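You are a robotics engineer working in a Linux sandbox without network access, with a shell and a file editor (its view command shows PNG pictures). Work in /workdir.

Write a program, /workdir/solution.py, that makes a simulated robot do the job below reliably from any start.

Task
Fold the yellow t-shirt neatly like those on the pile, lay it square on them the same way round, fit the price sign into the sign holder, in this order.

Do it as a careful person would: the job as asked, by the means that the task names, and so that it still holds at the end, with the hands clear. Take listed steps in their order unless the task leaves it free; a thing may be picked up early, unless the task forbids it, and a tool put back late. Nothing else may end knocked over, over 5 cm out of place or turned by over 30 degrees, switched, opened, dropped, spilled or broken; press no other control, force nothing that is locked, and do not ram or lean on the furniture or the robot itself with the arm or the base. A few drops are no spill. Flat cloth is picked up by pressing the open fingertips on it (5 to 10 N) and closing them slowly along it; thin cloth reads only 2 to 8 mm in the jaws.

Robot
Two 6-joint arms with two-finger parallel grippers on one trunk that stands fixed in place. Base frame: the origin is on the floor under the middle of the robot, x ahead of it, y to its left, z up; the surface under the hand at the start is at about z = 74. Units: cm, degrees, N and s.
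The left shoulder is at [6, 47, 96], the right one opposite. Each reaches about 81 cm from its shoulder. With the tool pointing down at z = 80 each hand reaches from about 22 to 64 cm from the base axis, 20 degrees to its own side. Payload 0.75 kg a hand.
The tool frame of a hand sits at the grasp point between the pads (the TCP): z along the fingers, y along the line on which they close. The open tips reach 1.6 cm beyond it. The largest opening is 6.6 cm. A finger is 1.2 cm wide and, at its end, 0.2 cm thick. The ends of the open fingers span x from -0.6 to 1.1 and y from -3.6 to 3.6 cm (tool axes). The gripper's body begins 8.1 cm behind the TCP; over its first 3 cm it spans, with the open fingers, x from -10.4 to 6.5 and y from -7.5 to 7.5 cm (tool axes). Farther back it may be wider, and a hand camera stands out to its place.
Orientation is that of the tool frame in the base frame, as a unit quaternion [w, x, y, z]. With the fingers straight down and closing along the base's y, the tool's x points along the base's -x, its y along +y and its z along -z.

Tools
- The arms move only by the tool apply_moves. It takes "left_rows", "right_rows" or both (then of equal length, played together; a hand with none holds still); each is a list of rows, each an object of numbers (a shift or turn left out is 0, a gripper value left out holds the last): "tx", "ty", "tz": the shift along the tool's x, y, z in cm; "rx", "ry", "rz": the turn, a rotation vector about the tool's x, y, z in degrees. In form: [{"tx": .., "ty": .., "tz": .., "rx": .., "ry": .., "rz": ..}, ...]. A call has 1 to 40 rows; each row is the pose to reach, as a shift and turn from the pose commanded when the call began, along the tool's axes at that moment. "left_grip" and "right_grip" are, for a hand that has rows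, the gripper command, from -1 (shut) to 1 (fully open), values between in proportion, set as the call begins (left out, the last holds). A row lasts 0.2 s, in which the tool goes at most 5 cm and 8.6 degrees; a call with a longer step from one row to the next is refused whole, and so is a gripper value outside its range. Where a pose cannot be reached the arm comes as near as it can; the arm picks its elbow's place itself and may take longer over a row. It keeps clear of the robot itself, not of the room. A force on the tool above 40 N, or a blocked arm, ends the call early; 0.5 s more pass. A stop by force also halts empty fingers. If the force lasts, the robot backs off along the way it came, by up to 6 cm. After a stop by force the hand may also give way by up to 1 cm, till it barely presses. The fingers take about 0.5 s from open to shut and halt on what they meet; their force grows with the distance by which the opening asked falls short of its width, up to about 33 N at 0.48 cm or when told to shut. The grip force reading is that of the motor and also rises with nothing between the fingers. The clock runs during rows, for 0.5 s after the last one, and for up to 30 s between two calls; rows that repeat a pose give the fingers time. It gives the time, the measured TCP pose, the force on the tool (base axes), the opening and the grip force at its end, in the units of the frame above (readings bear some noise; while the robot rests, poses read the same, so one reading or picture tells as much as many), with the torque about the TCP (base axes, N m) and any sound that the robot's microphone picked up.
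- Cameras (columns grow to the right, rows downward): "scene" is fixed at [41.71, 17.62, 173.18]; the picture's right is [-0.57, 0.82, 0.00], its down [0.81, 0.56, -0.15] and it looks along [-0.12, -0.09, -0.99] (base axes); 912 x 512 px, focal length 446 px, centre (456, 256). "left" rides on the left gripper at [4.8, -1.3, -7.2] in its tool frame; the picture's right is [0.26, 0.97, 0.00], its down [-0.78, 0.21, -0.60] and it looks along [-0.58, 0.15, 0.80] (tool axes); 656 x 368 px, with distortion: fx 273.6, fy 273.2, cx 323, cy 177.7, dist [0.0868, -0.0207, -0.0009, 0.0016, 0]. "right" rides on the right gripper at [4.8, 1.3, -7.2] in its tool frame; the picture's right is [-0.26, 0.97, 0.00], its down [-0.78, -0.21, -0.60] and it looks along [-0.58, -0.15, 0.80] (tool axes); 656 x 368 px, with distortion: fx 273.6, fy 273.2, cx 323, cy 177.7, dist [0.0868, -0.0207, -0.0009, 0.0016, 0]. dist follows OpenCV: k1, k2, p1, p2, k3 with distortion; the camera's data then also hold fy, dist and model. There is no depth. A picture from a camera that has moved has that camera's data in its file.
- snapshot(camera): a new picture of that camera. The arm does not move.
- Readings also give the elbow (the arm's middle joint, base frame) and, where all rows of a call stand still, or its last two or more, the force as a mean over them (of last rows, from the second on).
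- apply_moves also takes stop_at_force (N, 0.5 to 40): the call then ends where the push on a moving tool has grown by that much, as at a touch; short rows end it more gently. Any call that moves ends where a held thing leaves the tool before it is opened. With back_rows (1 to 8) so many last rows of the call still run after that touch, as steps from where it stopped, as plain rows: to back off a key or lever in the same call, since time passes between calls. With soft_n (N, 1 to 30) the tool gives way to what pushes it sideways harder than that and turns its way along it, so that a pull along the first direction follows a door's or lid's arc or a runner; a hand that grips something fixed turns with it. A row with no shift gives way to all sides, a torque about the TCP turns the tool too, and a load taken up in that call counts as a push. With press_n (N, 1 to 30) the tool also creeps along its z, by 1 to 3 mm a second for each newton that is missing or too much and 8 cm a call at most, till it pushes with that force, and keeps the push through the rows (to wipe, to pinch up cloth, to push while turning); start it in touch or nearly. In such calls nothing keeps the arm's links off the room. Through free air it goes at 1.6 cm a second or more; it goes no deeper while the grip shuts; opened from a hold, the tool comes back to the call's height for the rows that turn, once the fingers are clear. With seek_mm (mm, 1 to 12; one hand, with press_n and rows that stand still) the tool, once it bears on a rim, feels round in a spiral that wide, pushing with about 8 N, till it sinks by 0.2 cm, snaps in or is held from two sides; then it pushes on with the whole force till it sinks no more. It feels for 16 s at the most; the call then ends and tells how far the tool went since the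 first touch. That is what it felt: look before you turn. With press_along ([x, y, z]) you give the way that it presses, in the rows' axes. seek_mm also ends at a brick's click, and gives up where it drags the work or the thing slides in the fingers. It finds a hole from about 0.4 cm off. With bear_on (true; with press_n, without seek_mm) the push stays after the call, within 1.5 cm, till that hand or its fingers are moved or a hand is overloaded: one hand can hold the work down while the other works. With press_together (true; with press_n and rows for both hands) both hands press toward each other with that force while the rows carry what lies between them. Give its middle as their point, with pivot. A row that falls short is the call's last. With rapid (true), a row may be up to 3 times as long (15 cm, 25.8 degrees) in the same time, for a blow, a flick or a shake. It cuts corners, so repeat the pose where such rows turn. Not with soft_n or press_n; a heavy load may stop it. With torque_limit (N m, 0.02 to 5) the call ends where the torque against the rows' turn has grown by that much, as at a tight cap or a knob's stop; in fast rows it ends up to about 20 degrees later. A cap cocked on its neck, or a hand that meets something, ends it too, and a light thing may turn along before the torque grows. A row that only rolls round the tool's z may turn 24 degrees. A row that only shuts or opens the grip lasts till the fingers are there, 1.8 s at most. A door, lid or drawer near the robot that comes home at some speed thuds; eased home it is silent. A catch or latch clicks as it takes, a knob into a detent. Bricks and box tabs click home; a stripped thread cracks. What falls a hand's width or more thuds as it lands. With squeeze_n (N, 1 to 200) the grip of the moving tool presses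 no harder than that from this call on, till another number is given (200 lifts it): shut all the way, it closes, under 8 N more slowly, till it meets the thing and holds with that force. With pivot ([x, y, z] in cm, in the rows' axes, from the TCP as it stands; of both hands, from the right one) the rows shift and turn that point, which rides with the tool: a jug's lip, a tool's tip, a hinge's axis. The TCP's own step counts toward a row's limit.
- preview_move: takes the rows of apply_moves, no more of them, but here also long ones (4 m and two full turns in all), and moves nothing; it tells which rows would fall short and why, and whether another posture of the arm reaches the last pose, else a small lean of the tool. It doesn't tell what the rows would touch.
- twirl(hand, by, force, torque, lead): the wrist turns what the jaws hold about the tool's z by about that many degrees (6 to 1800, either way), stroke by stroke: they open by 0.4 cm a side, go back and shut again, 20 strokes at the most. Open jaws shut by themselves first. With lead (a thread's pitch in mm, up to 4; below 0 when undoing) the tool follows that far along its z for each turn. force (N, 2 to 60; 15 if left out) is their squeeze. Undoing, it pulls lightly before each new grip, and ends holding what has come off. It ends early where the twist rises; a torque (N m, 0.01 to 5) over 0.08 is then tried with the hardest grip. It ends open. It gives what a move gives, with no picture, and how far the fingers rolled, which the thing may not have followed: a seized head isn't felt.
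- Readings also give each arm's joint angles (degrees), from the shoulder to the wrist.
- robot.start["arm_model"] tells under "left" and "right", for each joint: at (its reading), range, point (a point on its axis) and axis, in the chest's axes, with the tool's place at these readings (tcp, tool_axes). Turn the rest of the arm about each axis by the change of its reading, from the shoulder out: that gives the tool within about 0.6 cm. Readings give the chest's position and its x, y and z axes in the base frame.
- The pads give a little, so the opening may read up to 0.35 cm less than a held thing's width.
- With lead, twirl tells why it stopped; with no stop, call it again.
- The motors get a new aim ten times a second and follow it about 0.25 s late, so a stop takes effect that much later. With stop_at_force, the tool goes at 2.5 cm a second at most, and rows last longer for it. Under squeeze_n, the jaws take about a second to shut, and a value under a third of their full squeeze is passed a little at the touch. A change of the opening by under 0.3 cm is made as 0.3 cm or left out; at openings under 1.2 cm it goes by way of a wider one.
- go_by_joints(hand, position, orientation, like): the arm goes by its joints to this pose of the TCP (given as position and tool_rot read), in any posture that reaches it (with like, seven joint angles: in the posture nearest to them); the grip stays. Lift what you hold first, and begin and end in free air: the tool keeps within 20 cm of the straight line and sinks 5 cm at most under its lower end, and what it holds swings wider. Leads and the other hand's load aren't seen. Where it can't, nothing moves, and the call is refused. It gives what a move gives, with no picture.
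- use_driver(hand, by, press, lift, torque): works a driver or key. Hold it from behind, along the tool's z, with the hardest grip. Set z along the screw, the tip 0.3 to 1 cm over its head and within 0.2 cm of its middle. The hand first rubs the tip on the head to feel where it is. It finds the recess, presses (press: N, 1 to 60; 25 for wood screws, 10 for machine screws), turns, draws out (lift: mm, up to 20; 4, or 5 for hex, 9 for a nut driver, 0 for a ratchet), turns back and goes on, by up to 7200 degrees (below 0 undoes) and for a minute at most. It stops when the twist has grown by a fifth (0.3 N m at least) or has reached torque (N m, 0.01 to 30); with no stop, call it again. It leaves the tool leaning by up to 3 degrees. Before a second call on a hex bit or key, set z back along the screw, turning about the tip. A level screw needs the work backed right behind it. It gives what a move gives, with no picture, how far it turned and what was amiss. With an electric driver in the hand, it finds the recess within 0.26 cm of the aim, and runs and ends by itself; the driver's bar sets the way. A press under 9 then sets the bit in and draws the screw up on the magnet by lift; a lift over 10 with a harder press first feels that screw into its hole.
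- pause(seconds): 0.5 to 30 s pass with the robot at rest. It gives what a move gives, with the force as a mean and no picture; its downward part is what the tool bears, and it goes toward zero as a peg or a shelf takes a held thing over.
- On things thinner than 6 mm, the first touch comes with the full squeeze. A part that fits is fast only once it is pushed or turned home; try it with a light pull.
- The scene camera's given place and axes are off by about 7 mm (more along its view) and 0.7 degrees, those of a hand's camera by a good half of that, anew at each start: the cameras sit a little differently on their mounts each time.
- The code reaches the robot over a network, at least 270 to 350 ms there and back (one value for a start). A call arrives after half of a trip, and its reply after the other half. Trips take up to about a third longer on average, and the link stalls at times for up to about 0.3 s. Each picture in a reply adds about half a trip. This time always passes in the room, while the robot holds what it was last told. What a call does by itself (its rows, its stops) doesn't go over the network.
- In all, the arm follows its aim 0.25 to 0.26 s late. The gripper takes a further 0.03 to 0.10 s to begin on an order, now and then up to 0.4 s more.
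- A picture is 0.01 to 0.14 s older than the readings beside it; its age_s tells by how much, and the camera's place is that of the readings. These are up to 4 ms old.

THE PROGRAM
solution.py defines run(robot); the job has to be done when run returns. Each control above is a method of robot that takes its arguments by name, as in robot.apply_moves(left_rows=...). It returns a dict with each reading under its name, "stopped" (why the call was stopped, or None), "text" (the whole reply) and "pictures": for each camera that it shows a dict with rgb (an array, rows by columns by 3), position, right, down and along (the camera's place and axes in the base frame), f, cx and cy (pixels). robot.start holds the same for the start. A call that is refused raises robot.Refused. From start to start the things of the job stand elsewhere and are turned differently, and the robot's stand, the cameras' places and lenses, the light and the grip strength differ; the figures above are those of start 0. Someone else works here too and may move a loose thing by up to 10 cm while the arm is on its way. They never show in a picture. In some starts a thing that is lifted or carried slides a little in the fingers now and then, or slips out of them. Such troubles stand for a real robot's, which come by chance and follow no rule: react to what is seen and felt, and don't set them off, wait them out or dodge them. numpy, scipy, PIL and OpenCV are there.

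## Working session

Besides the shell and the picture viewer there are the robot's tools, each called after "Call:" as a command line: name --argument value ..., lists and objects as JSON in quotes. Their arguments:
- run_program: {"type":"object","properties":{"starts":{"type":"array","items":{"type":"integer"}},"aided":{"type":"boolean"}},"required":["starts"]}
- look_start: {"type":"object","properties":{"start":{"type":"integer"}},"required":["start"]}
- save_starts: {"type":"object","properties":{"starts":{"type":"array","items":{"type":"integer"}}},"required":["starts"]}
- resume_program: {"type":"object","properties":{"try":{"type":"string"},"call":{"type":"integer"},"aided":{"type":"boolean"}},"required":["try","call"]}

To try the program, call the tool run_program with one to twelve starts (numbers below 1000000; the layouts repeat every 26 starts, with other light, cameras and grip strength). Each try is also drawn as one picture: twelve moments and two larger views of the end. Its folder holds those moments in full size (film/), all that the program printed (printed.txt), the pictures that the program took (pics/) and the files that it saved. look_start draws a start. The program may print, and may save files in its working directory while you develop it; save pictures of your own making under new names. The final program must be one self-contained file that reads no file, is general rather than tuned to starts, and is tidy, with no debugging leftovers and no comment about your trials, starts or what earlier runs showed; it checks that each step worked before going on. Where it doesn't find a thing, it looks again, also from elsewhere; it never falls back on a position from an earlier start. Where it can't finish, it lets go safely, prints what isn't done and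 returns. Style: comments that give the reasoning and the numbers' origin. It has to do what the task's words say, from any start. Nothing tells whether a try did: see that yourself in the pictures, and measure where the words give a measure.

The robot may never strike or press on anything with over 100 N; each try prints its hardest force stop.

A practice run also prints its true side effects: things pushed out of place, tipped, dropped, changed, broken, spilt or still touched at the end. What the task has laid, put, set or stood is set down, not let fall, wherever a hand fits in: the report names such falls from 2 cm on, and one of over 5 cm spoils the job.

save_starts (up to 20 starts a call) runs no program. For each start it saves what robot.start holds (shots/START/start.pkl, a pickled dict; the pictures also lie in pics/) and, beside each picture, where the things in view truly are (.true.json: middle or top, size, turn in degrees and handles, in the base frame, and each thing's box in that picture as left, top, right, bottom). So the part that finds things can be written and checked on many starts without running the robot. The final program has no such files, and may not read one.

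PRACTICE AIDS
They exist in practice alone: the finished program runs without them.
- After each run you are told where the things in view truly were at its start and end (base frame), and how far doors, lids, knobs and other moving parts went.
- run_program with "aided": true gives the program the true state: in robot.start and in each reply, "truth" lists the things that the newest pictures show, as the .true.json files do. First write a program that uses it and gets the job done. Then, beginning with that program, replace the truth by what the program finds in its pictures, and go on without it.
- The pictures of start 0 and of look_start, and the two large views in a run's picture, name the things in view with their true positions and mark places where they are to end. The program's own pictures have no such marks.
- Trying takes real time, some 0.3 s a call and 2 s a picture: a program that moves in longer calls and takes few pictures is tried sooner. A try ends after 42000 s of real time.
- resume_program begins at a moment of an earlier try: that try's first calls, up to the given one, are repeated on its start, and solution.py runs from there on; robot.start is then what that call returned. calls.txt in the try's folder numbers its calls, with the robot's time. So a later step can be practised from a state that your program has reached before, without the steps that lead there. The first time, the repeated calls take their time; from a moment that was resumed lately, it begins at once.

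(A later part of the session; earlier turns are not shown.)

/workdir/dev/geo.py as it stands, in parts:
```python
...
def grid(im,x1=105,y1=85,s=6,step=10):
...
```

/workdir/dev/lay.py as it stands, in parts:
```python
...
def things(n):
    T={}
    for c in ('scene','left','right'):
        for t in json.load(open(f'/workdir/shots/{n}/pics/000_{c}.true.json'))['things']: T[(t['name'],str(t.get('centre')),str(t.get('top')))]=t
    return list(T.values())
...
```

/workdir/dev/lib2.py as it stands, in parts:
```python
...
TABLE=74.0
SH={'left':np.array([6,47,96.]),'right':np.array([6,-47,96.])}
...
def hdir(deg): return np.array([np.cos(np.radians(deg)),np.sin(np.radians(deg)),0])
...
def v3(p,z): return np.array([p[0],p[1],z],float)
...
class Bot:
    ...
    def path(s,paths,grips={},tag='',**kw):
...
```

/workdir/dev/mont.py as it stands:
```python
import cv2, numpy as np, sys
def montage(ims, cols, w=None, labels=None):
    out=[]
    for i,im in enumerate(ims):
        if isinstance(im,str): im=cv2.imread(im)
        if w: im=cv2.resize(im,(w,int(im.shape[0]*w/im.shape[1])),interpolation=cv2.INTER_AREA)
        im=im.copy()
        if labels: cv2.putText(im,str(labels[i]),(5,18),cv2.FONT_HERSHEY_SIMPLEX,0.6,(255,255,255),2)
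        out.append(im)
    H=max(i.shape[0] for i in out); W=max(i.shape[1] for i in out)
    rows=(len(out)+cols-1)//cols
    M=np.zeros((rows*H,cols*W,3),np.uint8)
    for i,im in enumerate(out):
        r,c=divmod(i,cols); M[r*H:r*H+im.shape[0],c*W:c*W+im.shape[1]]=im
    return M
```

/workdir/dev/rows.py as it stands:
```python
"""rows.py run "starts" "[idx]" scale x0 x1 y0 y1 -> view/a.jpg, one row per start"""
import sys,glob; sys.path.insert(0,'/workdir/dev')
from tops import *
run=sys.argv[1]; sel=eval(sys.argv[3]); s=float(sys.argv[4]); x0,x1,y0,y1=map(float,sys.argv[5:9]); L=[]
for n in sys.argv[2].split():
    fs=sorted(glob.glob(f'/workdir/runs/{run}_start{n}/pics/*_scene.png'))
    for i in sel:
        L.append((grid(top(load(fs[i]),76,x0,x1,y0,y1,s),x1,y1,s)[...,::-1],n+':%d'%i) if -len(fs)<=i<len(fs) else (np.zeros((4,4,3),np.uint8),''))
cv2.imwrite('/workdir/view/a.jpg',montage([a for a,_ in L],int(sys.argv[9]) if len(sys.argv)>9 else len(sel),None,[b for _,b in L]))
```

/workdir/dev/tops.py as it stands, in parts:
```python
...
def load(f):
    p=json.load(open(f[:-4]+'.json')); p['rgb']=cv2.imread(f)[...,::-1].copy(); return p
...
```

```bash
cd /workdir; python3 dev/rows.py 013 "19 22 11" "[2,4,5]" 5 15 90 -25 65; cp view/a.jpg view/b.jpg; python3 dev/rows.py 012 "19 22 11" "[2,3,-1]" 5 15 90 -25 65; ls runs/013_start19 runs/013_start19/film; cat dev/tops.py
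```

```text
runs/013_start19:
calls.txt
film
film.png
log.txt
pics
printed.txt
solution.py

runs/013_start19/film:
00_0s.png
01_13s.png
02_26s.png
03_35s.png
04_46s.png
05_59s.png
06_67s.png
07_82s.png
08_97s.png
09_103s.png
10_115s.png
11_118s.png
"""tops.py runprefix "[idx]" scale [x0 x1 y0 y1] [cols]: rectified scene pictures of runs -> view/a.jpg (one column per run)"""
import sys,glob,json,re; sys.path.insert(0,'/workdir/dev')
from mont import *; from geo import *
def load(f):
    p=json.load(open(f[:-4]+'.json')); p['rgb']=cv2.imread(f)[...,::-1].copy(); return p
if __name__=='__main__':
    sel=eval(sys.argv[2]); s=float(sys.argv[3]); x0,x1,y0,y1=map(float,sys.argv[4:8]) if len(sys.argv)>7 else (18,72,-8,62)
    L=[]
    for r in sorted(glob.glob(f'/workdir/runs/{sys.argv[1]}*')):
        fs=sorted(glob.glob(r+'/pics/*_scene.png'))
        for i in sel:
            if -len(fs)<=i<len(fs): L.append((grid(top(load(fs[i]),75,x0,x1,y0,y1,s),x1,y1,s)[...,::-1],r.split('_')[-1][5:]+':%d'%i))
            else: L.append((np.zeros((4,4,3),np.uint8),''))
    n=int(sys.argv[8]) if len(sys.argv)>8 else max(1,int(1750/((y1-y0)*s))//len(sel))*len(sel)
    cv2.imwrite('/workdir/view/a.jpg',montage([a for a,_ in L],min(n,len(L)),None,[b for _,b in L]))
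```

View /workdir/view/b.jpg

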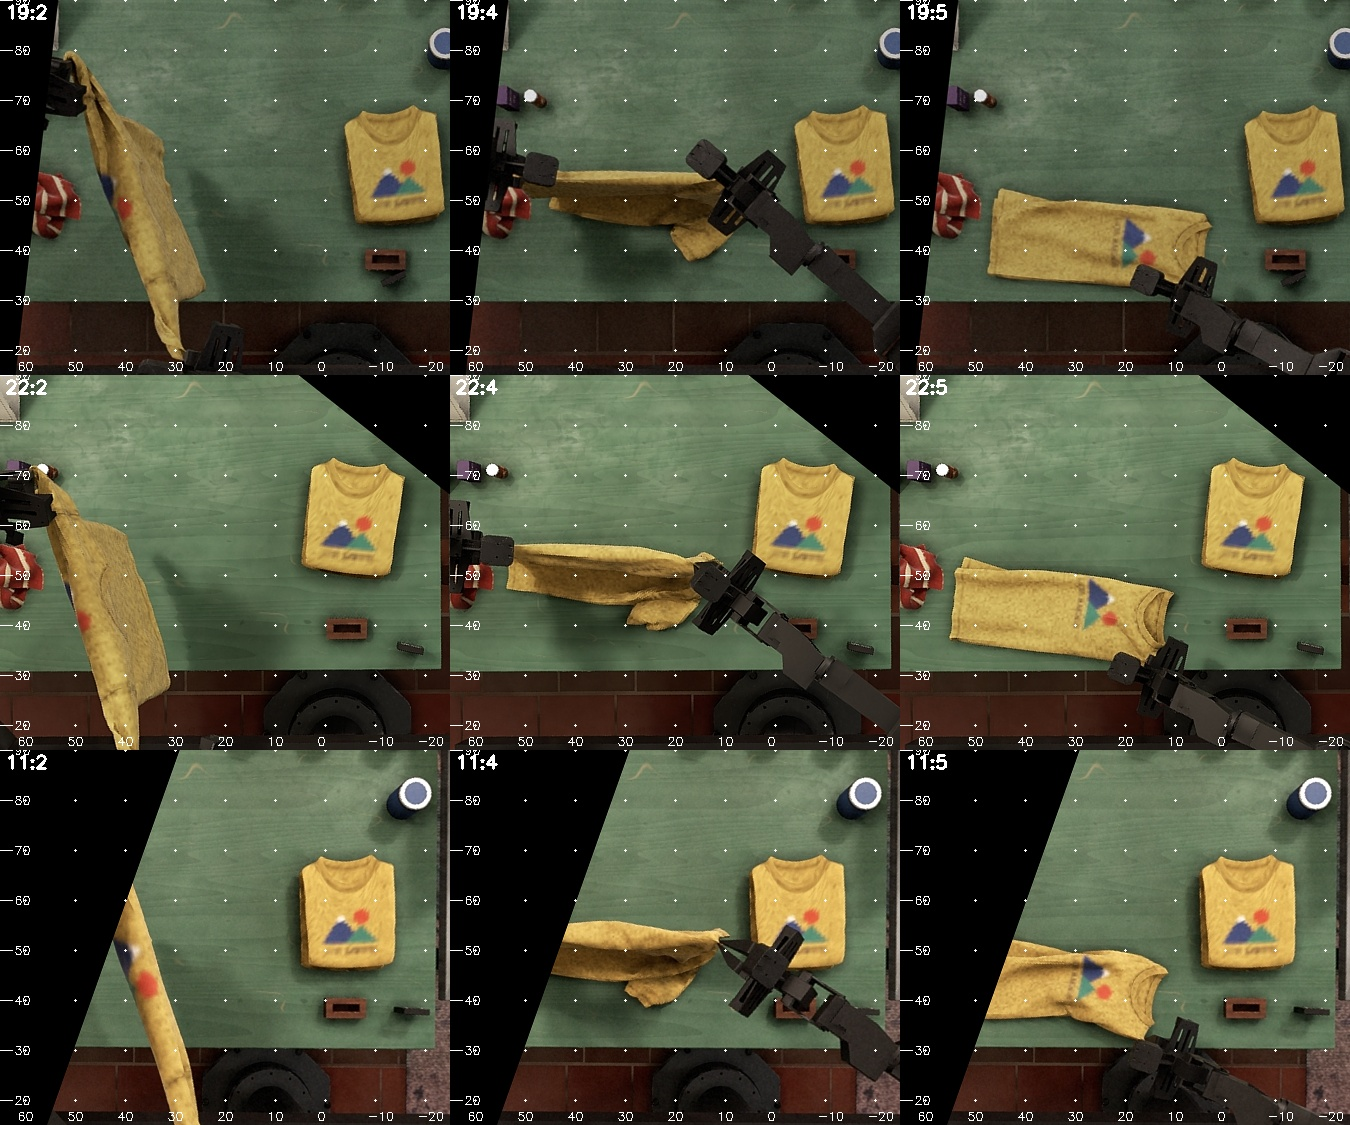

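View /workdir/view/a.jpg

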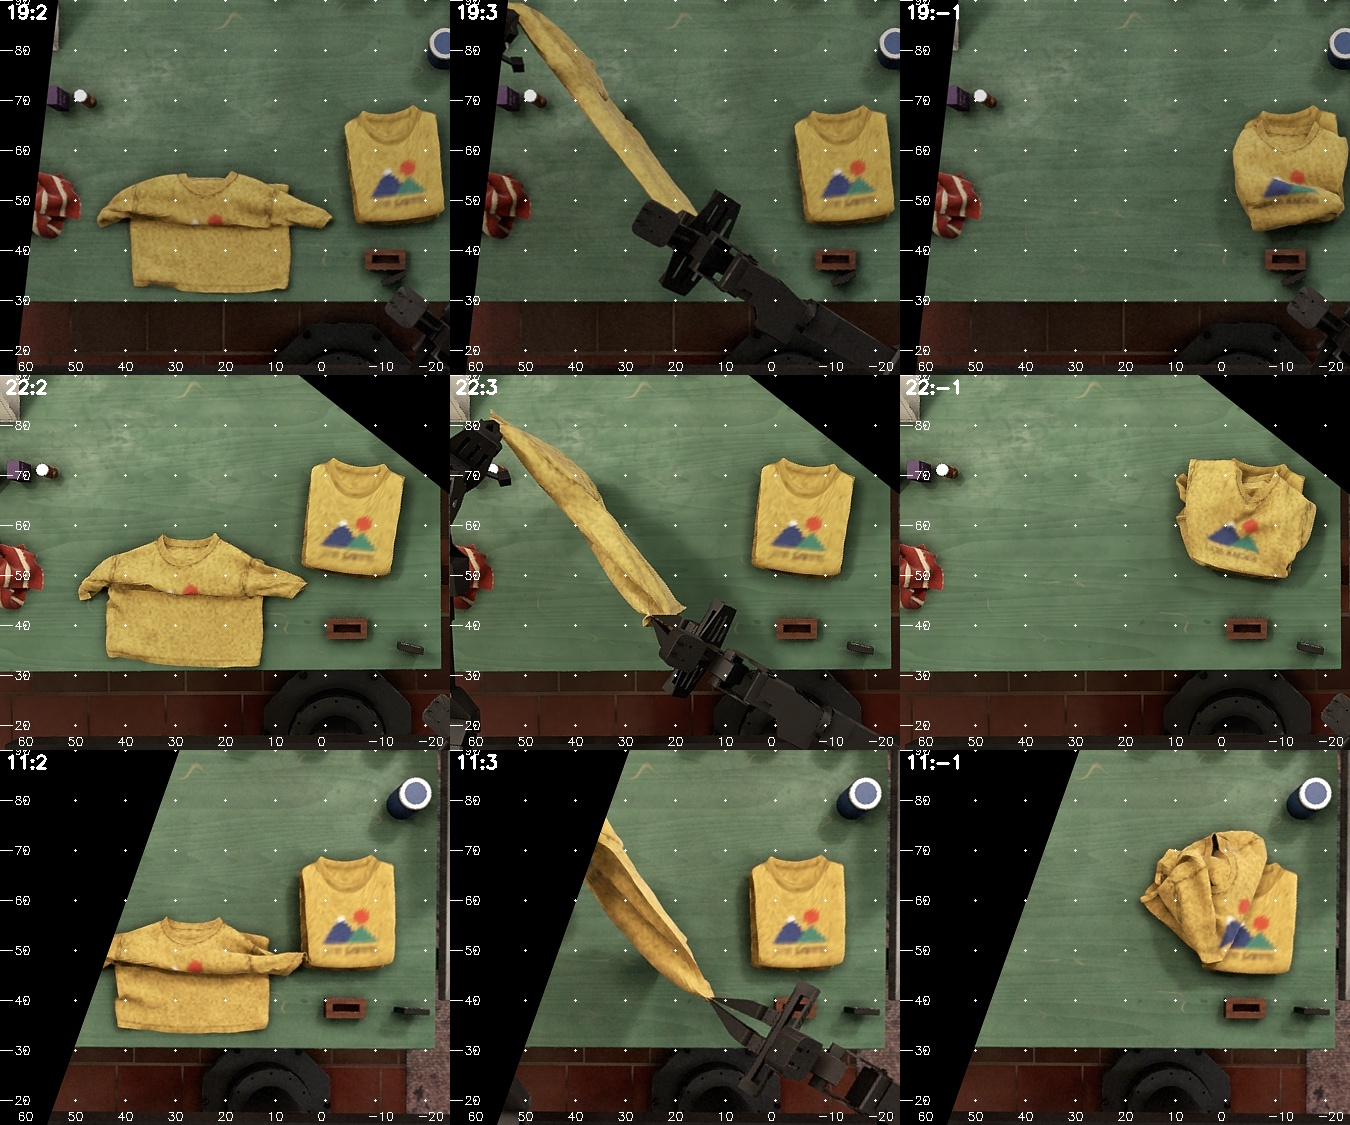

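```bash
cd /workdir; grep -l press_n dev/*.py; grep -n "press_n" dev/lib0.py dev/lib1.py dev/e[1-6].py | cut -c1-220; grep -A6 " over " runs/014_start22/log.txt | cut -c1-260 | head -40; cat dev/mock.py; python3 - <<E
import json
for t in json.load(open('shots/4/pics/000_scene.true.json'))['things']: print({k:v for k,v in t.items() if k not in('corners','own_corners')})
E
```

```text
dev/lib1.py
dev/lib2.py
dev/lib1.py:77:                if res['stopped'] or 'press_n' in kw or np.linalg.norm(s.pose(h)[0]-s.cmd[h][0])>3.5: s.cmd[h]=s.pose(h)
dev/lib1.py:114:        s.go(h,None,None,-1,tag='shut',**({'press_n':press} if press else {}))
[10 over t=20.2 w=251] r [43.2 12.4 77.4] e[ 0.1 -0.2 -0.5] Fz1.4 o4.0 g0.1 q[-1 16  1] | l [43.5 35.6 78.7] e[0.6 0.  0.6] Fz0.4 o3.98 g0.0 q[  0  43 -70] 
[11 down t=21.6 w=269] r [43.2 12.5 75.4] e[ 0.2 -0.3  0.3] Fz1.9 o3.98 g0.2 q[-3 14  2] | l [43.4 35.7 75.9] e[1.1 0.1 1.8] Fz5.4 o3.95 g0.0 q[  0  37 -70] ['stops so far: 1, the hardest at 40 N', 'stopped in row 1 (right hand): the force on the tool passed i
[12 down t=22.8 w=295] r [43.1 12.6 75.5] e[ 0.1 -0.2  0.4] Fz0.2 o4.0 g0.1 q[ 0 13  0] | l [43.5 35.6 75.9] e[1.2 0.1 1.8] Fz28.4 o3.98 g0.3 q[  0  37 -71] ['stops so far: 1, the hardest at 40 N']
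[13 shut t=28.6 w=452] r [43.  12.9 75.6] e[0.1 0.1 0.5] Fz0.3 o0.31 g9.2 q[ 0 13  1] | l [43.3 35.3 75.8] e[ 1.  -0.2  1.7] Fz26.9 o0.62 g9.6 q[  0  36 -71] ['stops so far: 1, the hardest at 40 N']
[14 hang t=33.2 w=556] r [42.   7.8 97.1] e[-0.  -0.2 -1.9] Fz-0.7 o0.31 g8.8 q[ 0 69  0] | l [ 42.7  15.2 137.5] e[ 0.7 -0.8 -1.5] Fz-2.1 o0.31 g32.7 q[-1 36  0] ['stops so far: 1, the hardest at 40 N']
[15 shake t=36.5 w=614] l [ 42.7  15.5 138. ] e[ 0.7 -0.5 -1. ] Fz3.0 o0.31 g31.7 q[ 0 36 -1] | r [42.1  7.8 98.9] e[ 0.1 -0.2 -0.1] Fz-1.5 o0.31 g9.4 q[ 0 68  0] ['stops so far: 1, the hardest at 40 N']
[16 level t=40.3 w=676] r [ 34.7   4.2 114.3] e[ 0.2  0.2 -1.7] Fz-1.5 o0.31 g8.7 q[ 0 78  0] | l [ 34.7  49.  115.3] e[ 0.2 -0.   0.3] Fz0.9 o0.28 g31.7 q[ 1 86 -1] ['stops so far: 1, the hardest at 40 N']
--
[22 over t=56.4 w=841] r [32.7 17.2 79.6] e[0.3 0.1 1.6] Fz0.5 o3.5 g0.1 q[-12  23  17] | l [55.8 18.3 78.7] e[ 0.3 -0.   0.6] Fz1.1 o3.5 g0.1 q[ 0 74 29] ['stops so far: 1, the hardest at 40 N']
[23 down t=57.6 w=853] r [32.8 17.4 75.6] e[0.6 0.5 2.6] Fz10.1 o3.5 g0.1 q[-16  18  20] | l [55.7 18.3 75.8] e[ 0.6 -0.1  1.7] Fz18.5 o3.53 g1.0 q[ 0 68 29] ['stops so far: 1, the hardest at 40 N']
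[24 shut t=59.5 w=892] r [32.8 17.5 75.6] e[0.7 0.6 2.6] Fz8.3 o0.17 g31.8 q[-16  18  20] | l [55.9 18.4 75.8] e[0.8 0.  1.7] Fz12.3 o0.28 g28.9 q[ 0 68 29] ['stops so far: 1, the hardest at 40 N']
[25 lift t=63.3 w=955] r [ 41.4  15.8 109.5] e[ 0.3  0.3 -2.5] Fz-0.5 o0.17 g31.9 q[ 0 38  0] | l [ 71.4  39.1 110.8] e[-0.1 -0.1 -1.2] Fz-1.1 o0.28 g28.4 q[ 0 59 45] ['stops so far: 1, the hardest at 40 N']
[26 lay t=68.7 w=1036] r [43.4 12.6 78.6] e[-0.2  0.2  1. ] Fz0.1 o0.17 g32.9 q[ 0 33  0] | l [73.9 36.1 77.9] e[-0.   0.1  0.4] Fz0.8 o0.28 g29.2 q[ 0 43 47] ['stops so far: 1, the hardest at 40 N']
[27 tow t=71.5 w=1094] l [60.3 21.2 76.2] e[-0.4  0.5 -0.8] Fz-0.2 o0.28 g28.8 q[ 0 70 44] | r [24.6  8.5 76.2] e[ 0.2 -0.5 -1.3] Fz-1.9 o0.17 g32.1 q[ 0 49  0] ['stops so far: 1, the hardest at 40 N']
[28 jaws t=72.8 w=1111] l [60.3 21.2 76.3] e[-0.4  0.5 -0.7] Fz-0.5 o2.97 g0.1 q[ 0 70 44] | r [24.5  8.4 76.2] e[ 0.1 -0.5 -1.3] Fz-1.8 o2.97 g0.1 q[ 0 49  0] ['stops so far: 1, the hardest at 40 N']
--
[32 over t=82.3 w=1148] r [42.6 15.  80.3] e[-0.1  0.2  1.4] Fz1.1 o3.47 g0.0 q[ 5 20 -5] | l [39.6 29.6 79.7] e[ 0.4 -0.1  0.6] Fz2.4 o3.47 g0.1 q[  0  43 -46] ['stops so far: 1, the hardest at 40 N']
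   REACH down right -0.1
[33 down t=83.6 w=1158] r [42.8 15.2 75.5] e[0.1 0.6 2.3] Fz8.3 o3.47 g0.1 q[ 6 16 -7] | l [39.7 29.5 75.8] e[ 0.9 -0.3  1.7] Fz23.8 o3.47 g0.2 q[  0  35 -46] ['stops so far: 1, the hardest at 40 N']
   REACH shut right -0.1
[34 shut t=89.4 w=1261] r [43.  15.1 75.5] e[0.4 0.6 2.3] Fz6.6 o0.39 g4.5 q[ 6 16 -7] | l [39.9 29.4 75.8] e[ 1.  -0.3  1.7] Fz21.2 o0.25 g13.3 q[  0  35 -46] ['stops so far: 1, the hardest at 40 N']
cross 14.5 6.5 -9.574662139245603
[35 up t=92.7 w=1312] r [47.5 16.5 86.5] e[-0.  -0.5 -3. ] Fz-2.5 o0.36 g4.2 q[ 0 21  0] | l [43.6 31.  88.6] e[ 0.1  0.1 -0.9] Fz-0.7 o0.22 g13.0 q[  0  64 -51] ['stops so far: 1, the hardest at 40 N']
--
[42 over t=106.4 w=1394] r [44.6 15.1 81.8] e[-0.   0.3  1.4] Fz1.0 o4.96 g0.1 q[ 6 25 -7] | l [41.6 29.7 81.3] e[ 0.4 -0.   0.7] Fz0.9 o5.04 g0.0 q[  0  47 -48] ['stops so far: 1, the hardest at 40 N']
   REACH down right -1.0
[43 down t=108.2 w=1407] r [44.4 14.8 75.7] e[-0.2  0.3  2.5] Fz4.7 o4.96 g0.1 q[ 10  18 -11] | l [42.2 29.3 76.1] e[ 1.3 -0.4  2.1] Fz28.8 o4.93 g2.1 q[  0  37 -48] ['right hand out of reach, approached as far as the arm can: row 2 (row 2: joint 2 at its end 
   REACH down right -1.0
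[44 down t=109.5 w=1426] r [44.4 14.9 75.7] e[-0.2  0.3  2.5] Fz0.7 o4.96 g0.1 q[ 10  17 -12] | l [42.1 29.3 76.2] e[ 1.3 -0.4  2.2] Fz11.5 o4.9 g0.6 q[  0  37 -48] ['right hand out of reach, approached as far as the arm can: row 1 (row 1: joint 2 at its end (
   REACH deeper right -0.2
[45 deeper t=110.6 w=1439] r [44.5 14.9 75.8] e[0.  0.  0.6] Fz1.0 o4.96 g0.1 q[ 10  17 -12] | l [42.2 29.3 76.2] e[ 0.1 -0.1  0.6] Fz11.3 o4.9 g1.2 q[  0  37 -48] ['stops so far: 2, the hardest at 52 N']
--
[52 over t=121.6 w=1627] r [ 61.2 -12.5  94.7] e[-0.2  0.2  0.7] Fz-2.4 o0.39 g31.8 q[ 1 69  0] | l [63.1  1.7 93.8] e[ 0.   0.1 -0.2] Fz-1.2 o0.73 g24.9 q[  0  41 -59] ['stops so far: 2, the hardest at 52 N']
[53 farhalf t=124.0 w=1671] r [ 52.5 -11.7  81.4] e[ 0.1 -0.1 -0.6] Fz1.4 o0.39 g31.9 q[ 0 52  0] | l [54.7  2.7 82.6] e[0.5 0.  0.6] Fz1.5 o0.73 g24.6 q[ -1  62 -55] ['stops so far: 2, the hardest at 52 N']
   SHIRT [[56.1, 10.9, 74.1], [46.9, 7.3, 74.1], [60.3, -11.3, 79.4], [55.9, -1.9, 81.2]] neck [59.9, -5.3, 83.4] open 0.25 top 84.4
[55 push t=126.6 w=1727] r [ 60.8 -12.4  81.9] e[-0.1  0.3  0.9] Fz1.3 o0.39 g31.8 q[ 1 61 -1] | l [62.6  1.4 81.8] e[-0.  -0.3  0.8] Fz1.2 o0.7 g24.8 q[  0  29 -58] ['stops so far: 2, the hardest at 52 N']
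   SHIRT [[56.1, 11.0, 74.1], [46.9, 7.3, 74.2], [62.9, -11.6, 78.2], [63.9, -3.4, 81.8]] neck [66.5, -6.6, 78.3] open 0.32 top 84.1
[56 jaws t=128.2 w=1763] l [62.7  1.5 81.6] e[ 0.1 -0.1  0.6] Fz3.0 o3.98 g0.1 q[ -1  29 -58] | r [ 60.8 -12.3  81.9] e[-0.1  0.3  0.9] Fz0.1 o3.98 g0.1 q[ 1 61 -1] ['stops so far: 2, the hardest at 52 N']
[57 park t=132.6 w=1801] l [ 21.7  61.6 104.7] e[-0.3 -0.4 -0.3] Fz-3.3 o4.0 g0.2 q[  4  81 -17] | r [ 26.1 -22.  105. ] e[0.1 0.  0. ] Fz0.8 o3.98 g0.0 q[ 0 70  2] ['stops so far: 2, the hardest at 52 N']
"""kinematic dry run of solution.py: catches code errors and over-long rows"""
import sys,os,json,pickle,runpy,copy,numpy as np
from scipy.spatial.transform import Rotation as Rot
class Refused(Exception): pass
class Mock:
    Refused=Refused
    def __init__(s,n):
        s.start=pickle.load(open(f'/workdir/shots/{n}/start.pkl','rb')); T={}
        for c in ('scene','left','right'):
            for t in json.load(open(f'/workdir/shots/{n}/pics/000_{c}.true.json'))['things']: T[(t['name'],str(t.get('centre')))]=t
        s.start['truth']=list(T.values()); s.st={k:v for k,v in s.start.items() if k not in('pictures','arm_model')}; s.st['text']=''
    def apply_moves(s,**k):
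        st=s.st=dict(s.st); f=3 if k.get('rapid') else 1; L=set()
        for h in('left','right'):
            if h+'_rows' not in k: continue
            rows=k[h+'_rows']; assert 1<=len(rows)<=40; L.add(len(rows))
            q=st[h+'_tool_rot']; R=Rot.from_quat([*q[1:],q[0]]); t0=np.zeros(3); r0=Rot.identity()
            for r in rows:
                t=np.array([r.get(a,0) for a in('tx','ty','tz')]); rr=Rot.from_rotvec([r.get(a,0) for a in('rx','ry','rz')],degrees=True)
                assert np.linalg.norm(t-t0)<=5*f+1e-3,('step',h,t-t0); assert np.degrees((r0.inv()*rr).magnitude())<=8.6*f+1e-3,('turn',h,np.degrees((r0.inv()*rr).magnitude()))
                t0,r0=t,rr
            st[h+'_position']=np.round(np.array(st[h+'_position'])+R.apply(t0),2).tolist(); q=(R*r0).as_quat(); st[h+'_tool_rot']=[q[3],*q[:3]]
            if h+'_grip' in k: assert -1<=k[h+'_grip']<=1; st[h+'_opening']=round(max(.3,(k[h+'_grip']+1)*3.3),2)
        assert len(L)==1; st['clock']=round(st['clock']+L.pop()*.2+.9,1)
        return dict(st,pictures={})
    def snapshot(s,camera): return dict(s.st,pictures={camera:s.start['pictures'][camera]})
    def pause(s,seconds): return dict(s.st,pictures={})
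if __name__=='__main__':
    os.makedirs('/tmp/mock',exist_ok=True); os.chdir('/tmp/mock')
    for n in sys.argv[1:]:
        m=Mock(int(n)); runpy.run_path('/workdir/solution.py')['run'](m)
        print(n,'ok',m.st['clock'],[l.strip() for l in open('log.txt') if 'REACH' in l] if os.path.exists('log.txt') else '')
{'name': 'yellow t-shirt', 'centre': [59.2, 42.2, 77.2], 'top_z': 84.4, 'lies_open': 0.19, 'neck': [67.1, 40.4, 74.5], 'box': [643, 190, 777, 352]}
{'name': 'price sign', 'centre': [39.5, -7.9, 76.5], 'size': [5.0, 1.2, 5.0], 'yaw': -74.0, 'tilt': 0, 'foot_top_z': [74.0, 79.0], 'box': [338, 382, 370, 419]}
{'name': 'sign holder', 'top': [38.5, 6.0, 74.6], 'size': [5.3, 1.5], 'yaw': -90.0}
{'name': 'lacquer tin', 'centre': [46.0, -21.0, 77.1], 'size': [6.2, 6.2, 6.2], 'yaw': 0.0, 'tilt': 0, 'foot_top_z': [74.0, 80.2], 'box': [282, 479, 337, 512]}
{'name': 'folded yellow t-shirt', 'centre': [66.2, 11.5, 77.1], 'size': [18.9, 22.9, 2.1], 'yaw': -86.0, 'tilt': 0, 'foot_top_z': [76.1, 78.2], 'box': [493, 356, 684, 512]}
{'name': 'folded yellow t-shirt', 'centre': [66.3, 12.0, 75.0], 'size': [18.9, 22.9, 2.1], 'yaw': -89.0, 'tilt': 0, 'foot_top_z': [73.8, 76.2], 'box': [493, 351, 649, 437]}
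{'name': 'lacquer tin', 'centre': [47.0, -31.0, 77.1], 'size': [6.2, 6.2, 6.2], 'yaw': 0.0, 'tilt': 0, 'foot_top_z': [74.0, 80.2]}
```

```bash
cd /workdir; python3 - <<E
import sys; sys.path.insert(0,'dev')
from tops import *
L=[]
for n in (12,15,23,25,4,18,0,2):
    L.append(grid(top(load(f'shots/{n}/pics/000_scene.png'),76,20,90,-35,60,4.4),90,60,4.4)[...,::-1])
cv2.imwrite('view/a.jpg',montage(L,4,None,['12','15','23','25','4','18','0','2']))
E
```

```text
(no output)
```

View /workdir/view/a.jpg

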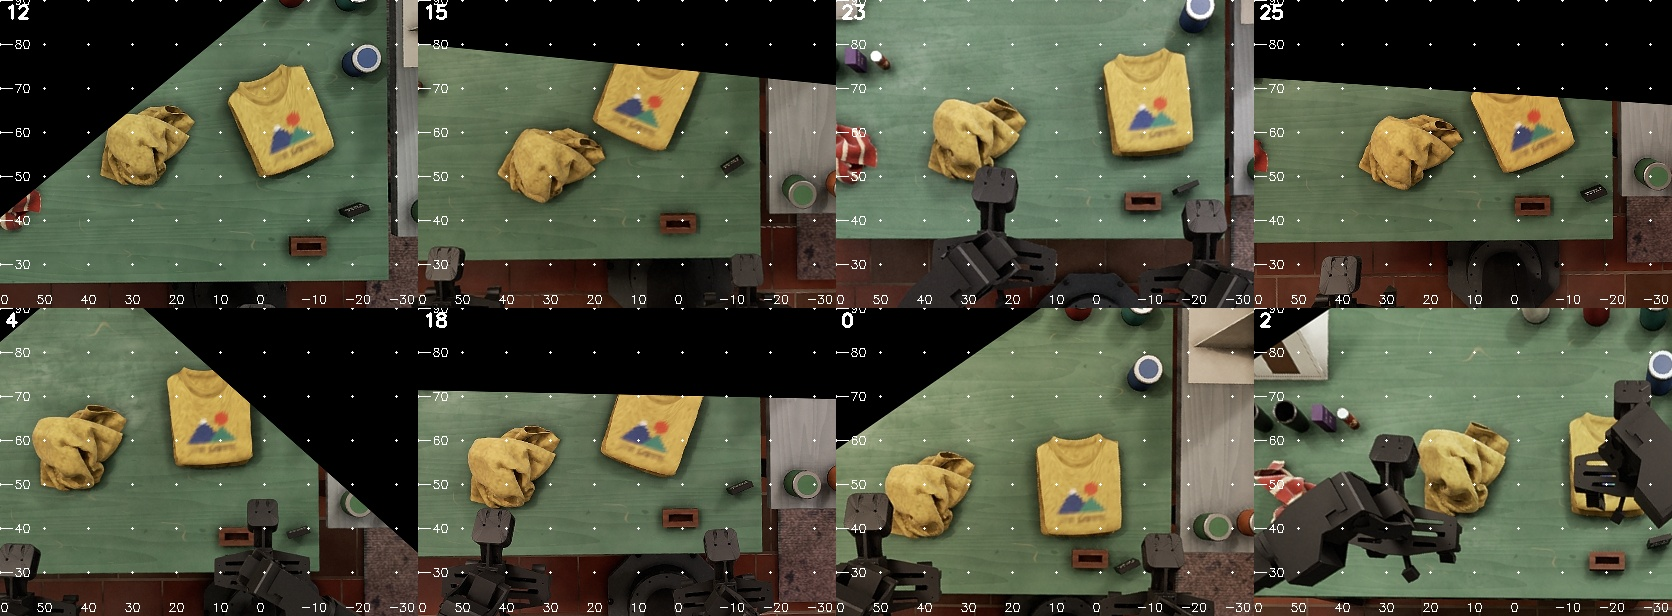

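```bash
cd /workdir
cat > dev/plan.py <<'E'
CREASE=9.3; ALONG=17.5; HALF=21.5; PILE=78.2
def reach(z,tilt=None):
    """horizontal reach of the TCP at height z: at that tilt, or at the best one"""
    if tilt is None: return 30.23+np.sqrt(np.maximum(50.**2-(z-100.65)**2,0))
    t=np.radians(tilt); return 30.23+20*np.sin(t)+np.sqrt(np.maximum(900-(z+20*np.cos(t)-100.65)**2,0))
def dist(h,P): return np.hypot(P[...,0]-SH[h][0],P[...,1]-SH[h][1])
class Room:
    def __init__(s,holder,sign,pile,pu):
        s.holder=v3(holder,0); s.sign=v3(sign,0); s.pile=v3(pile,0); s.pu=pu; s.edge=holder[0]-8; s.left=holder[1]+58
    def outside(s,P,c,a,half):
        d=P-c; return np.maximum(np.abs(d@hdir(a))-half[0],np.abs(d@hdir(a+90))-half[1])
    def to_pile(s,P): return s.outside(P,s.pile,s.pu,(11.45,9.45))
    def to_holder(s,P): return s.outside(P,s.holder,0,(2.3,4.3))
    def to_sign(s,P): return np.linalg.norm(P-s.sign,axis=-1)-2.7
    def height(s,P,m=0.):
        return np.where(s.to_sign(P)<m,79.,np.where(s.to_pile(P)<m,PILE,np.where(s.to_holder(P)<m,76.5,TABLE)))
    def ease(s,h,P):
        """cm of room to spare for a pinch at P (below 0: none)"""
        z=np.where(s.to_pile(P)<0,PILE,TABLE); d=dist(h,P); e=(P-v3(SH[h],0))/d[...,None]
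        best=np.full(d.shape,-9.)
        for tilt in (0,20,30,40,45,50):
            t=np.radians(tilt); zt=z+1.6*np.cos(t)+.5*np.sin(t)
            m=reach(zt,tilt)+1.6*np.sin(t)-d-1.3
            for back in (8.1,11.1):
                C=P-e*((back+1.6)*np.sin(t)+6.5*np.cos(t)); low=zt+back*np.cos(t)-6.5*np.sin(t)
                m=np.where(low<s.height(C,2.5)+1,-9,m)
            best=np.maximum(best,m)
        return np.minimum.reduce([best,np.abs(s.to_pile(P))-3.5,s.to_holder(P)-4.5,s.to_sign(P)-8,P[...,0]-s.edge-3.5,d-24])
    def short(s,far,side,along=ALONG):
        near='left' if far=='right' else 'right'; u=hdir(s.pu); l=hdir(s.pu+90)*side; N=s.pile-u*11.45
        return max(dist(h,N+u*a+l*t)-1-reach(z) for h,a in ((far,along+1),(near,2)) for t,z in ((CREASE,82.5),(-CREASE,97.5)))
GRID=np.stack([*np.meshgrid(np.arange(24,76,.5),np.arange(-20,50,.5),indexing='ij'),np.zeros((104,140))],-1).reshape(-1,3)
def plan_double(room,far,side):
    near='left' if far=='right' else 'right'; eb=room.ease(near,GRID); B=GRID[eb>0]; eb=eb[eb>0]; best=(1e9,)
    for a in range(-85,86,5):
        u=hdir(a); l=hdir(a+90); Ap=B+u*ALONG; F=B-l*side*CREASE
        m=np.minimum(eb,room.ease(far,Ap))
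        for h,t in (('right',-14),('left',14)):
            Q=F+l*t; m=np.minimum.reduce([m,reach(room.height(Q,3)+5)-dist(h,Q),reach(98)-dist(h,Q+u*HALF)+2,Q[:,0]-room.edge+5,room.to_sign(Q)-10])
        O=np.stack([F+u*i+l*j for i in (0,7,14,21) for j in ((-15,-8,0,8,15) if i in(0,21) else (-23,-15,-8,0,8,15,23))])
        m=np.minimum.reduce([m,room.to_sign(O).min(0)-3,room.left-O[...,1].max(0)])
        cost=-3*np.minimum(m,1.5)+100*(m<0)+6*(room.to_pile(O)<0).mean(0)+2*(room.to_holder(O).min(0)<2)+12*(O[...,0]<room.edge).mean(0)+abs(a-room.pu)/40+1.5*(room.to_pile(Ap)<0)+3*(room.to_pile(B)<0)
        k=cost.argmin()
        if cost[k]<best[0]: best=(cost[k],F[k],a,m[k])
    return best
def plan_flat(room):
    e=room.ease('right',GRID); ok=(e>0)&(room.to_pile(GRID)>0); Q=GRID[ok]; e=e[ok]; best=(1e9,)
    for a in range(-75,21,5):
        u=hdir(a); l=hdir(a+90); H=Q+l*14-u*20.3
        O=np.stack([H+u*i+l*j for i in (0,7,14,21) for j in (-15.5,-8,0,8,15.5)]); T=H+u*30-l*22.5
        m=np.minimum.reduce([e,room.to_pile(O).min(0)-1,room.to_holder(O).min(0)-1,room.left-O[...,1].max(0),reach(107)-1-dist('right',H-l*22.5),room.to_sign(T)-8,O[...,0].min(0)-room.edge+8])
        cost=-3*np.minimum(m,2)+100*(m<0)+.5*np.maximum(room.edge-O[...,0].min(0),0)+abs(a)/30
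        k=cost.argmin()
        if cost[k]<best[0]: best=(cost[k],H[k],a,m[k])
    return best
E
cat > dev/plantest.py <<'E'
import sys; sys.path.insert(0,'/workdir/dev')
exec(open('/workdir/dev/lib2.py').read()); exec(open('/workdir/dev/plan.py').read())
from lay import things
EYE={12:((62,-4),19,(42.5,-20.5)),15:((68,7),-20,(52,-11.2)),23:((66,-11),4,(47,-19)),25:((63,-2),25,(46,-17.5))}
def room(n):
    T=things(n); g=lambda s:[t for t in T if t['name']==s]
    if n in EYE: c,a,sg=EYE[n]
    else:
        p=max(g('folded yellow t-shirt'),key=lambda t:t['centre'][2]); c=p['centre']; a=p['yaw']+90; sg=g('price sign')[0]['centre']
    return Room(g('sign holder')[0]['top'],sg,c,a)
if __name__=='__main__':
  for n in range(26):
    r=room(n); f=plan_flat(r); out='%2d flat %5.1f %s %3d m%.1f |'%(n,f[0],np.round(f[1][:2]),f[2],f[3])
    for far,side in (('left',-1),('right',-1),('right',1),('left',1)):
        sh=r.short(far,side)
        if sh<5:
            d=plan_double(r,far,side); out+=' %s%+d short %.1f cost %.1f %s u%d |'%(far[0],side,sh,d[0],np.round(d[1][:2]),d[2])
    print(out)
E
time python3 dev/plantest.py
```

```text
 0 flat  -2.7 [80.  4.] -75 m1.7 | l-1 short -4.2 cost -4.2 [30. 27.] u5 | r-1 short -2.3 cost -0.9 [42. -3.] u5 | r+1 short 1.0 cost 1.2 [ 39. -10.] u-30 | l+1 short -7.5 cost -2.0 [38.  8.] u35 |
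 1 flat  -4.2 [43. 38.] -55 m2.0 | l-1 short 4.5 cost -4.2 [34. 19.] u10 | r-1 short -2.1 cost -2.2 [43. 30.] u-55 | r+1 short 1.2 cost 3.7 [45. 17.] u-75 | l+1 short 1.2 cost -1.1 [50.  1.] u20 |
 2 flat  -6.0 [26.  9.]   0 m2.1 |
 3 flat  -6.0 [31. 12.]   0 m2.0 |
 4 flat  -1.0 [35. 29.] -15 m0.5 | l-1 short 3.2 cost -1.2 [49. 18.] u-5 |
 5 flat  -2.5 [41. 39.] -60 m2.4 | l-1 short 0.9 cost -3.7 [34. 25.] u10 | r-1 short 3.5 cost 0.4 [40. 23.] u-25 | l+1 short -2.4 cost 105.6 [36.  9.] u-5 |
 6 flat  -3.3 [42. 39.] -60 m2.1 | l-1 short 1.9 cost -4.2 [36. 27.] u0 | r-1 short 1.6 cost -1.8 [40. 17.] u-10 | r+1 short 4.9 cost 3.5 [45. 19.] u-80 | l+1 short -1.4 cost -2.0 [44.  1.] u30 |
 7 flat  -6.0 [31. 20.]   0 m2.4 | r-1 short 0.3 cost -4.5 [39. 21.] u-20 | r+1 short -2.6 cost -1.7 [ 43. -12.] u25 |
 8 flat  -6.0 [26. 12.]   0 m2.5 | r+1 short 2.7 cost -2.9 [40. -6.] u50 |
 9 flat  -6.0 [31. 20.]   0 m2.2 | r-1 short 2.1 cost -3.0 [44. 28.] u-50 | r+1 short -0.6 cost 1.1 [41. 24.] u-85 |
10 flat  -3.5 [43. 39.] -60 m2.0 | l-1 short 3.3 cost -4.0 [36. 17.] u20 | r-1 short -2.3 cost -2.1 [43. 29.] u-55 | r+1 short -0.9 cost 3.8 [45. 19.] u-80 | l+1 short -0.0 cost -2.5 [48.  1.] u20 |
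11 flat  -4.2 [43. 35.] -55 m2.0 | r-1 short -2.4 cost -2.6 [43. 30.] u-55 | r+1 short 0.9 cost 3.4 [45. 15.] u-75 | l+1 short 3.2 cost -2.4 [39. 10.] u25 |
12 flat  -6.0 [26. 20.]   0 m2.2 | r-1 short 2.6 cost -4.4 [30. 12.] u15 | r+1 short 2.7 cost -1.1 [ 48. -16.] u25 |
13 flat  -4.2 [43. 38.] -55 m2.0 | l-1 short 0.3 cost -2.0 [46. 20.] u-25 | r-1 short 3.3 cost -1.9 [44. 30.] u-60 | l+1 short 1.7 cost 1.6 [39. 11.] u30 |
14 flat  -4.2 [43. 34.] -55 m2.2 | r-1 short -0.3 cost -2.7 [44. 29.] u-60 | r+1 short 3.0 cost 2.8 [45. 14.] u-70 | l+1 short 2.6 cost -2.3 [41.  7.] u20 |
15 flat  -3.9 [32. 24.]  -5 m1.4 |
16 flat  -4.8 [25. 26.]   0 m1.7 | l-1 short 4.3 cost -4.3 [30. 29.] u5 | r-1 short -2.9 cost -2.8 [38. 31.] u-50 | r+1 short 0.4 cost 2.4 [40. -8.] u0 | l+1 short 1.0 cost -2.4 [47.  3.] u5 |
17 flat  -3.1 [50. 32.] -75 m2.1 | r-1 short 4.1 cost -1.7 [48. 26.] u-55 |
18 flat  -1.8 [44. 38.] -60 m2.1 | l-1 short 4.0 cost -1.8 [45. 22.] u-10 |
19 flat  -6.0 [31. 12.]   0 m2.2 | r+1 short 4.0 cost -2.0 [ 43. -11.] u35 |
20 flat  -6.0 [26. 14.]   0 m2.2 | r-1 short 2.8 cost -4.5 [30. 13.] u15 |
21 flat  -4.0 [44. 37.] -60 m2.1 | l-1 short 3.8 cost -4.1 [36. 26.] u-5 | r-1 short -1.3 cost -1.3 [45. 27.] u-70 | r+1 short 2.0 cost 3.0 [45. 18.] u-80 | l+1 short 0.5 cost -1.7 [45.  0.] u35 |
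22 flat  -4.3 [43. 32.] -50 m2.1 | r-1 short -0.9 cost -2.8 [43. 26.] u-55 | r+1 short 2.5 cost 2.4 [ 45. -14.] u-5 |
23 flat  -4.8 [44. 27.] -35 m2.2 | r+1 short 4.0 cost 1.3 [46. 20.] u-85 |
24 flat  -3.6 [39. 37.] -65 m2.1 | l-1 short -1.8 cost -4.1 [30. 29.] u5 | r-1 short 3.2 cost -1.5 [39. 23.] u-20 | l+1 short -4.0 cost 2.3 [35. 13.] u35 |
25 flat  -4.0 [49. 33.] -60 m2.2 | r-1 short 2.9 cost 0.5 [48. 27.] u-55 | r+1 short 4.1 cost 4.1 [50. 14.] u-80 |
real	0m21.366s
user	0m21.225s
sys	0m0.236s
```

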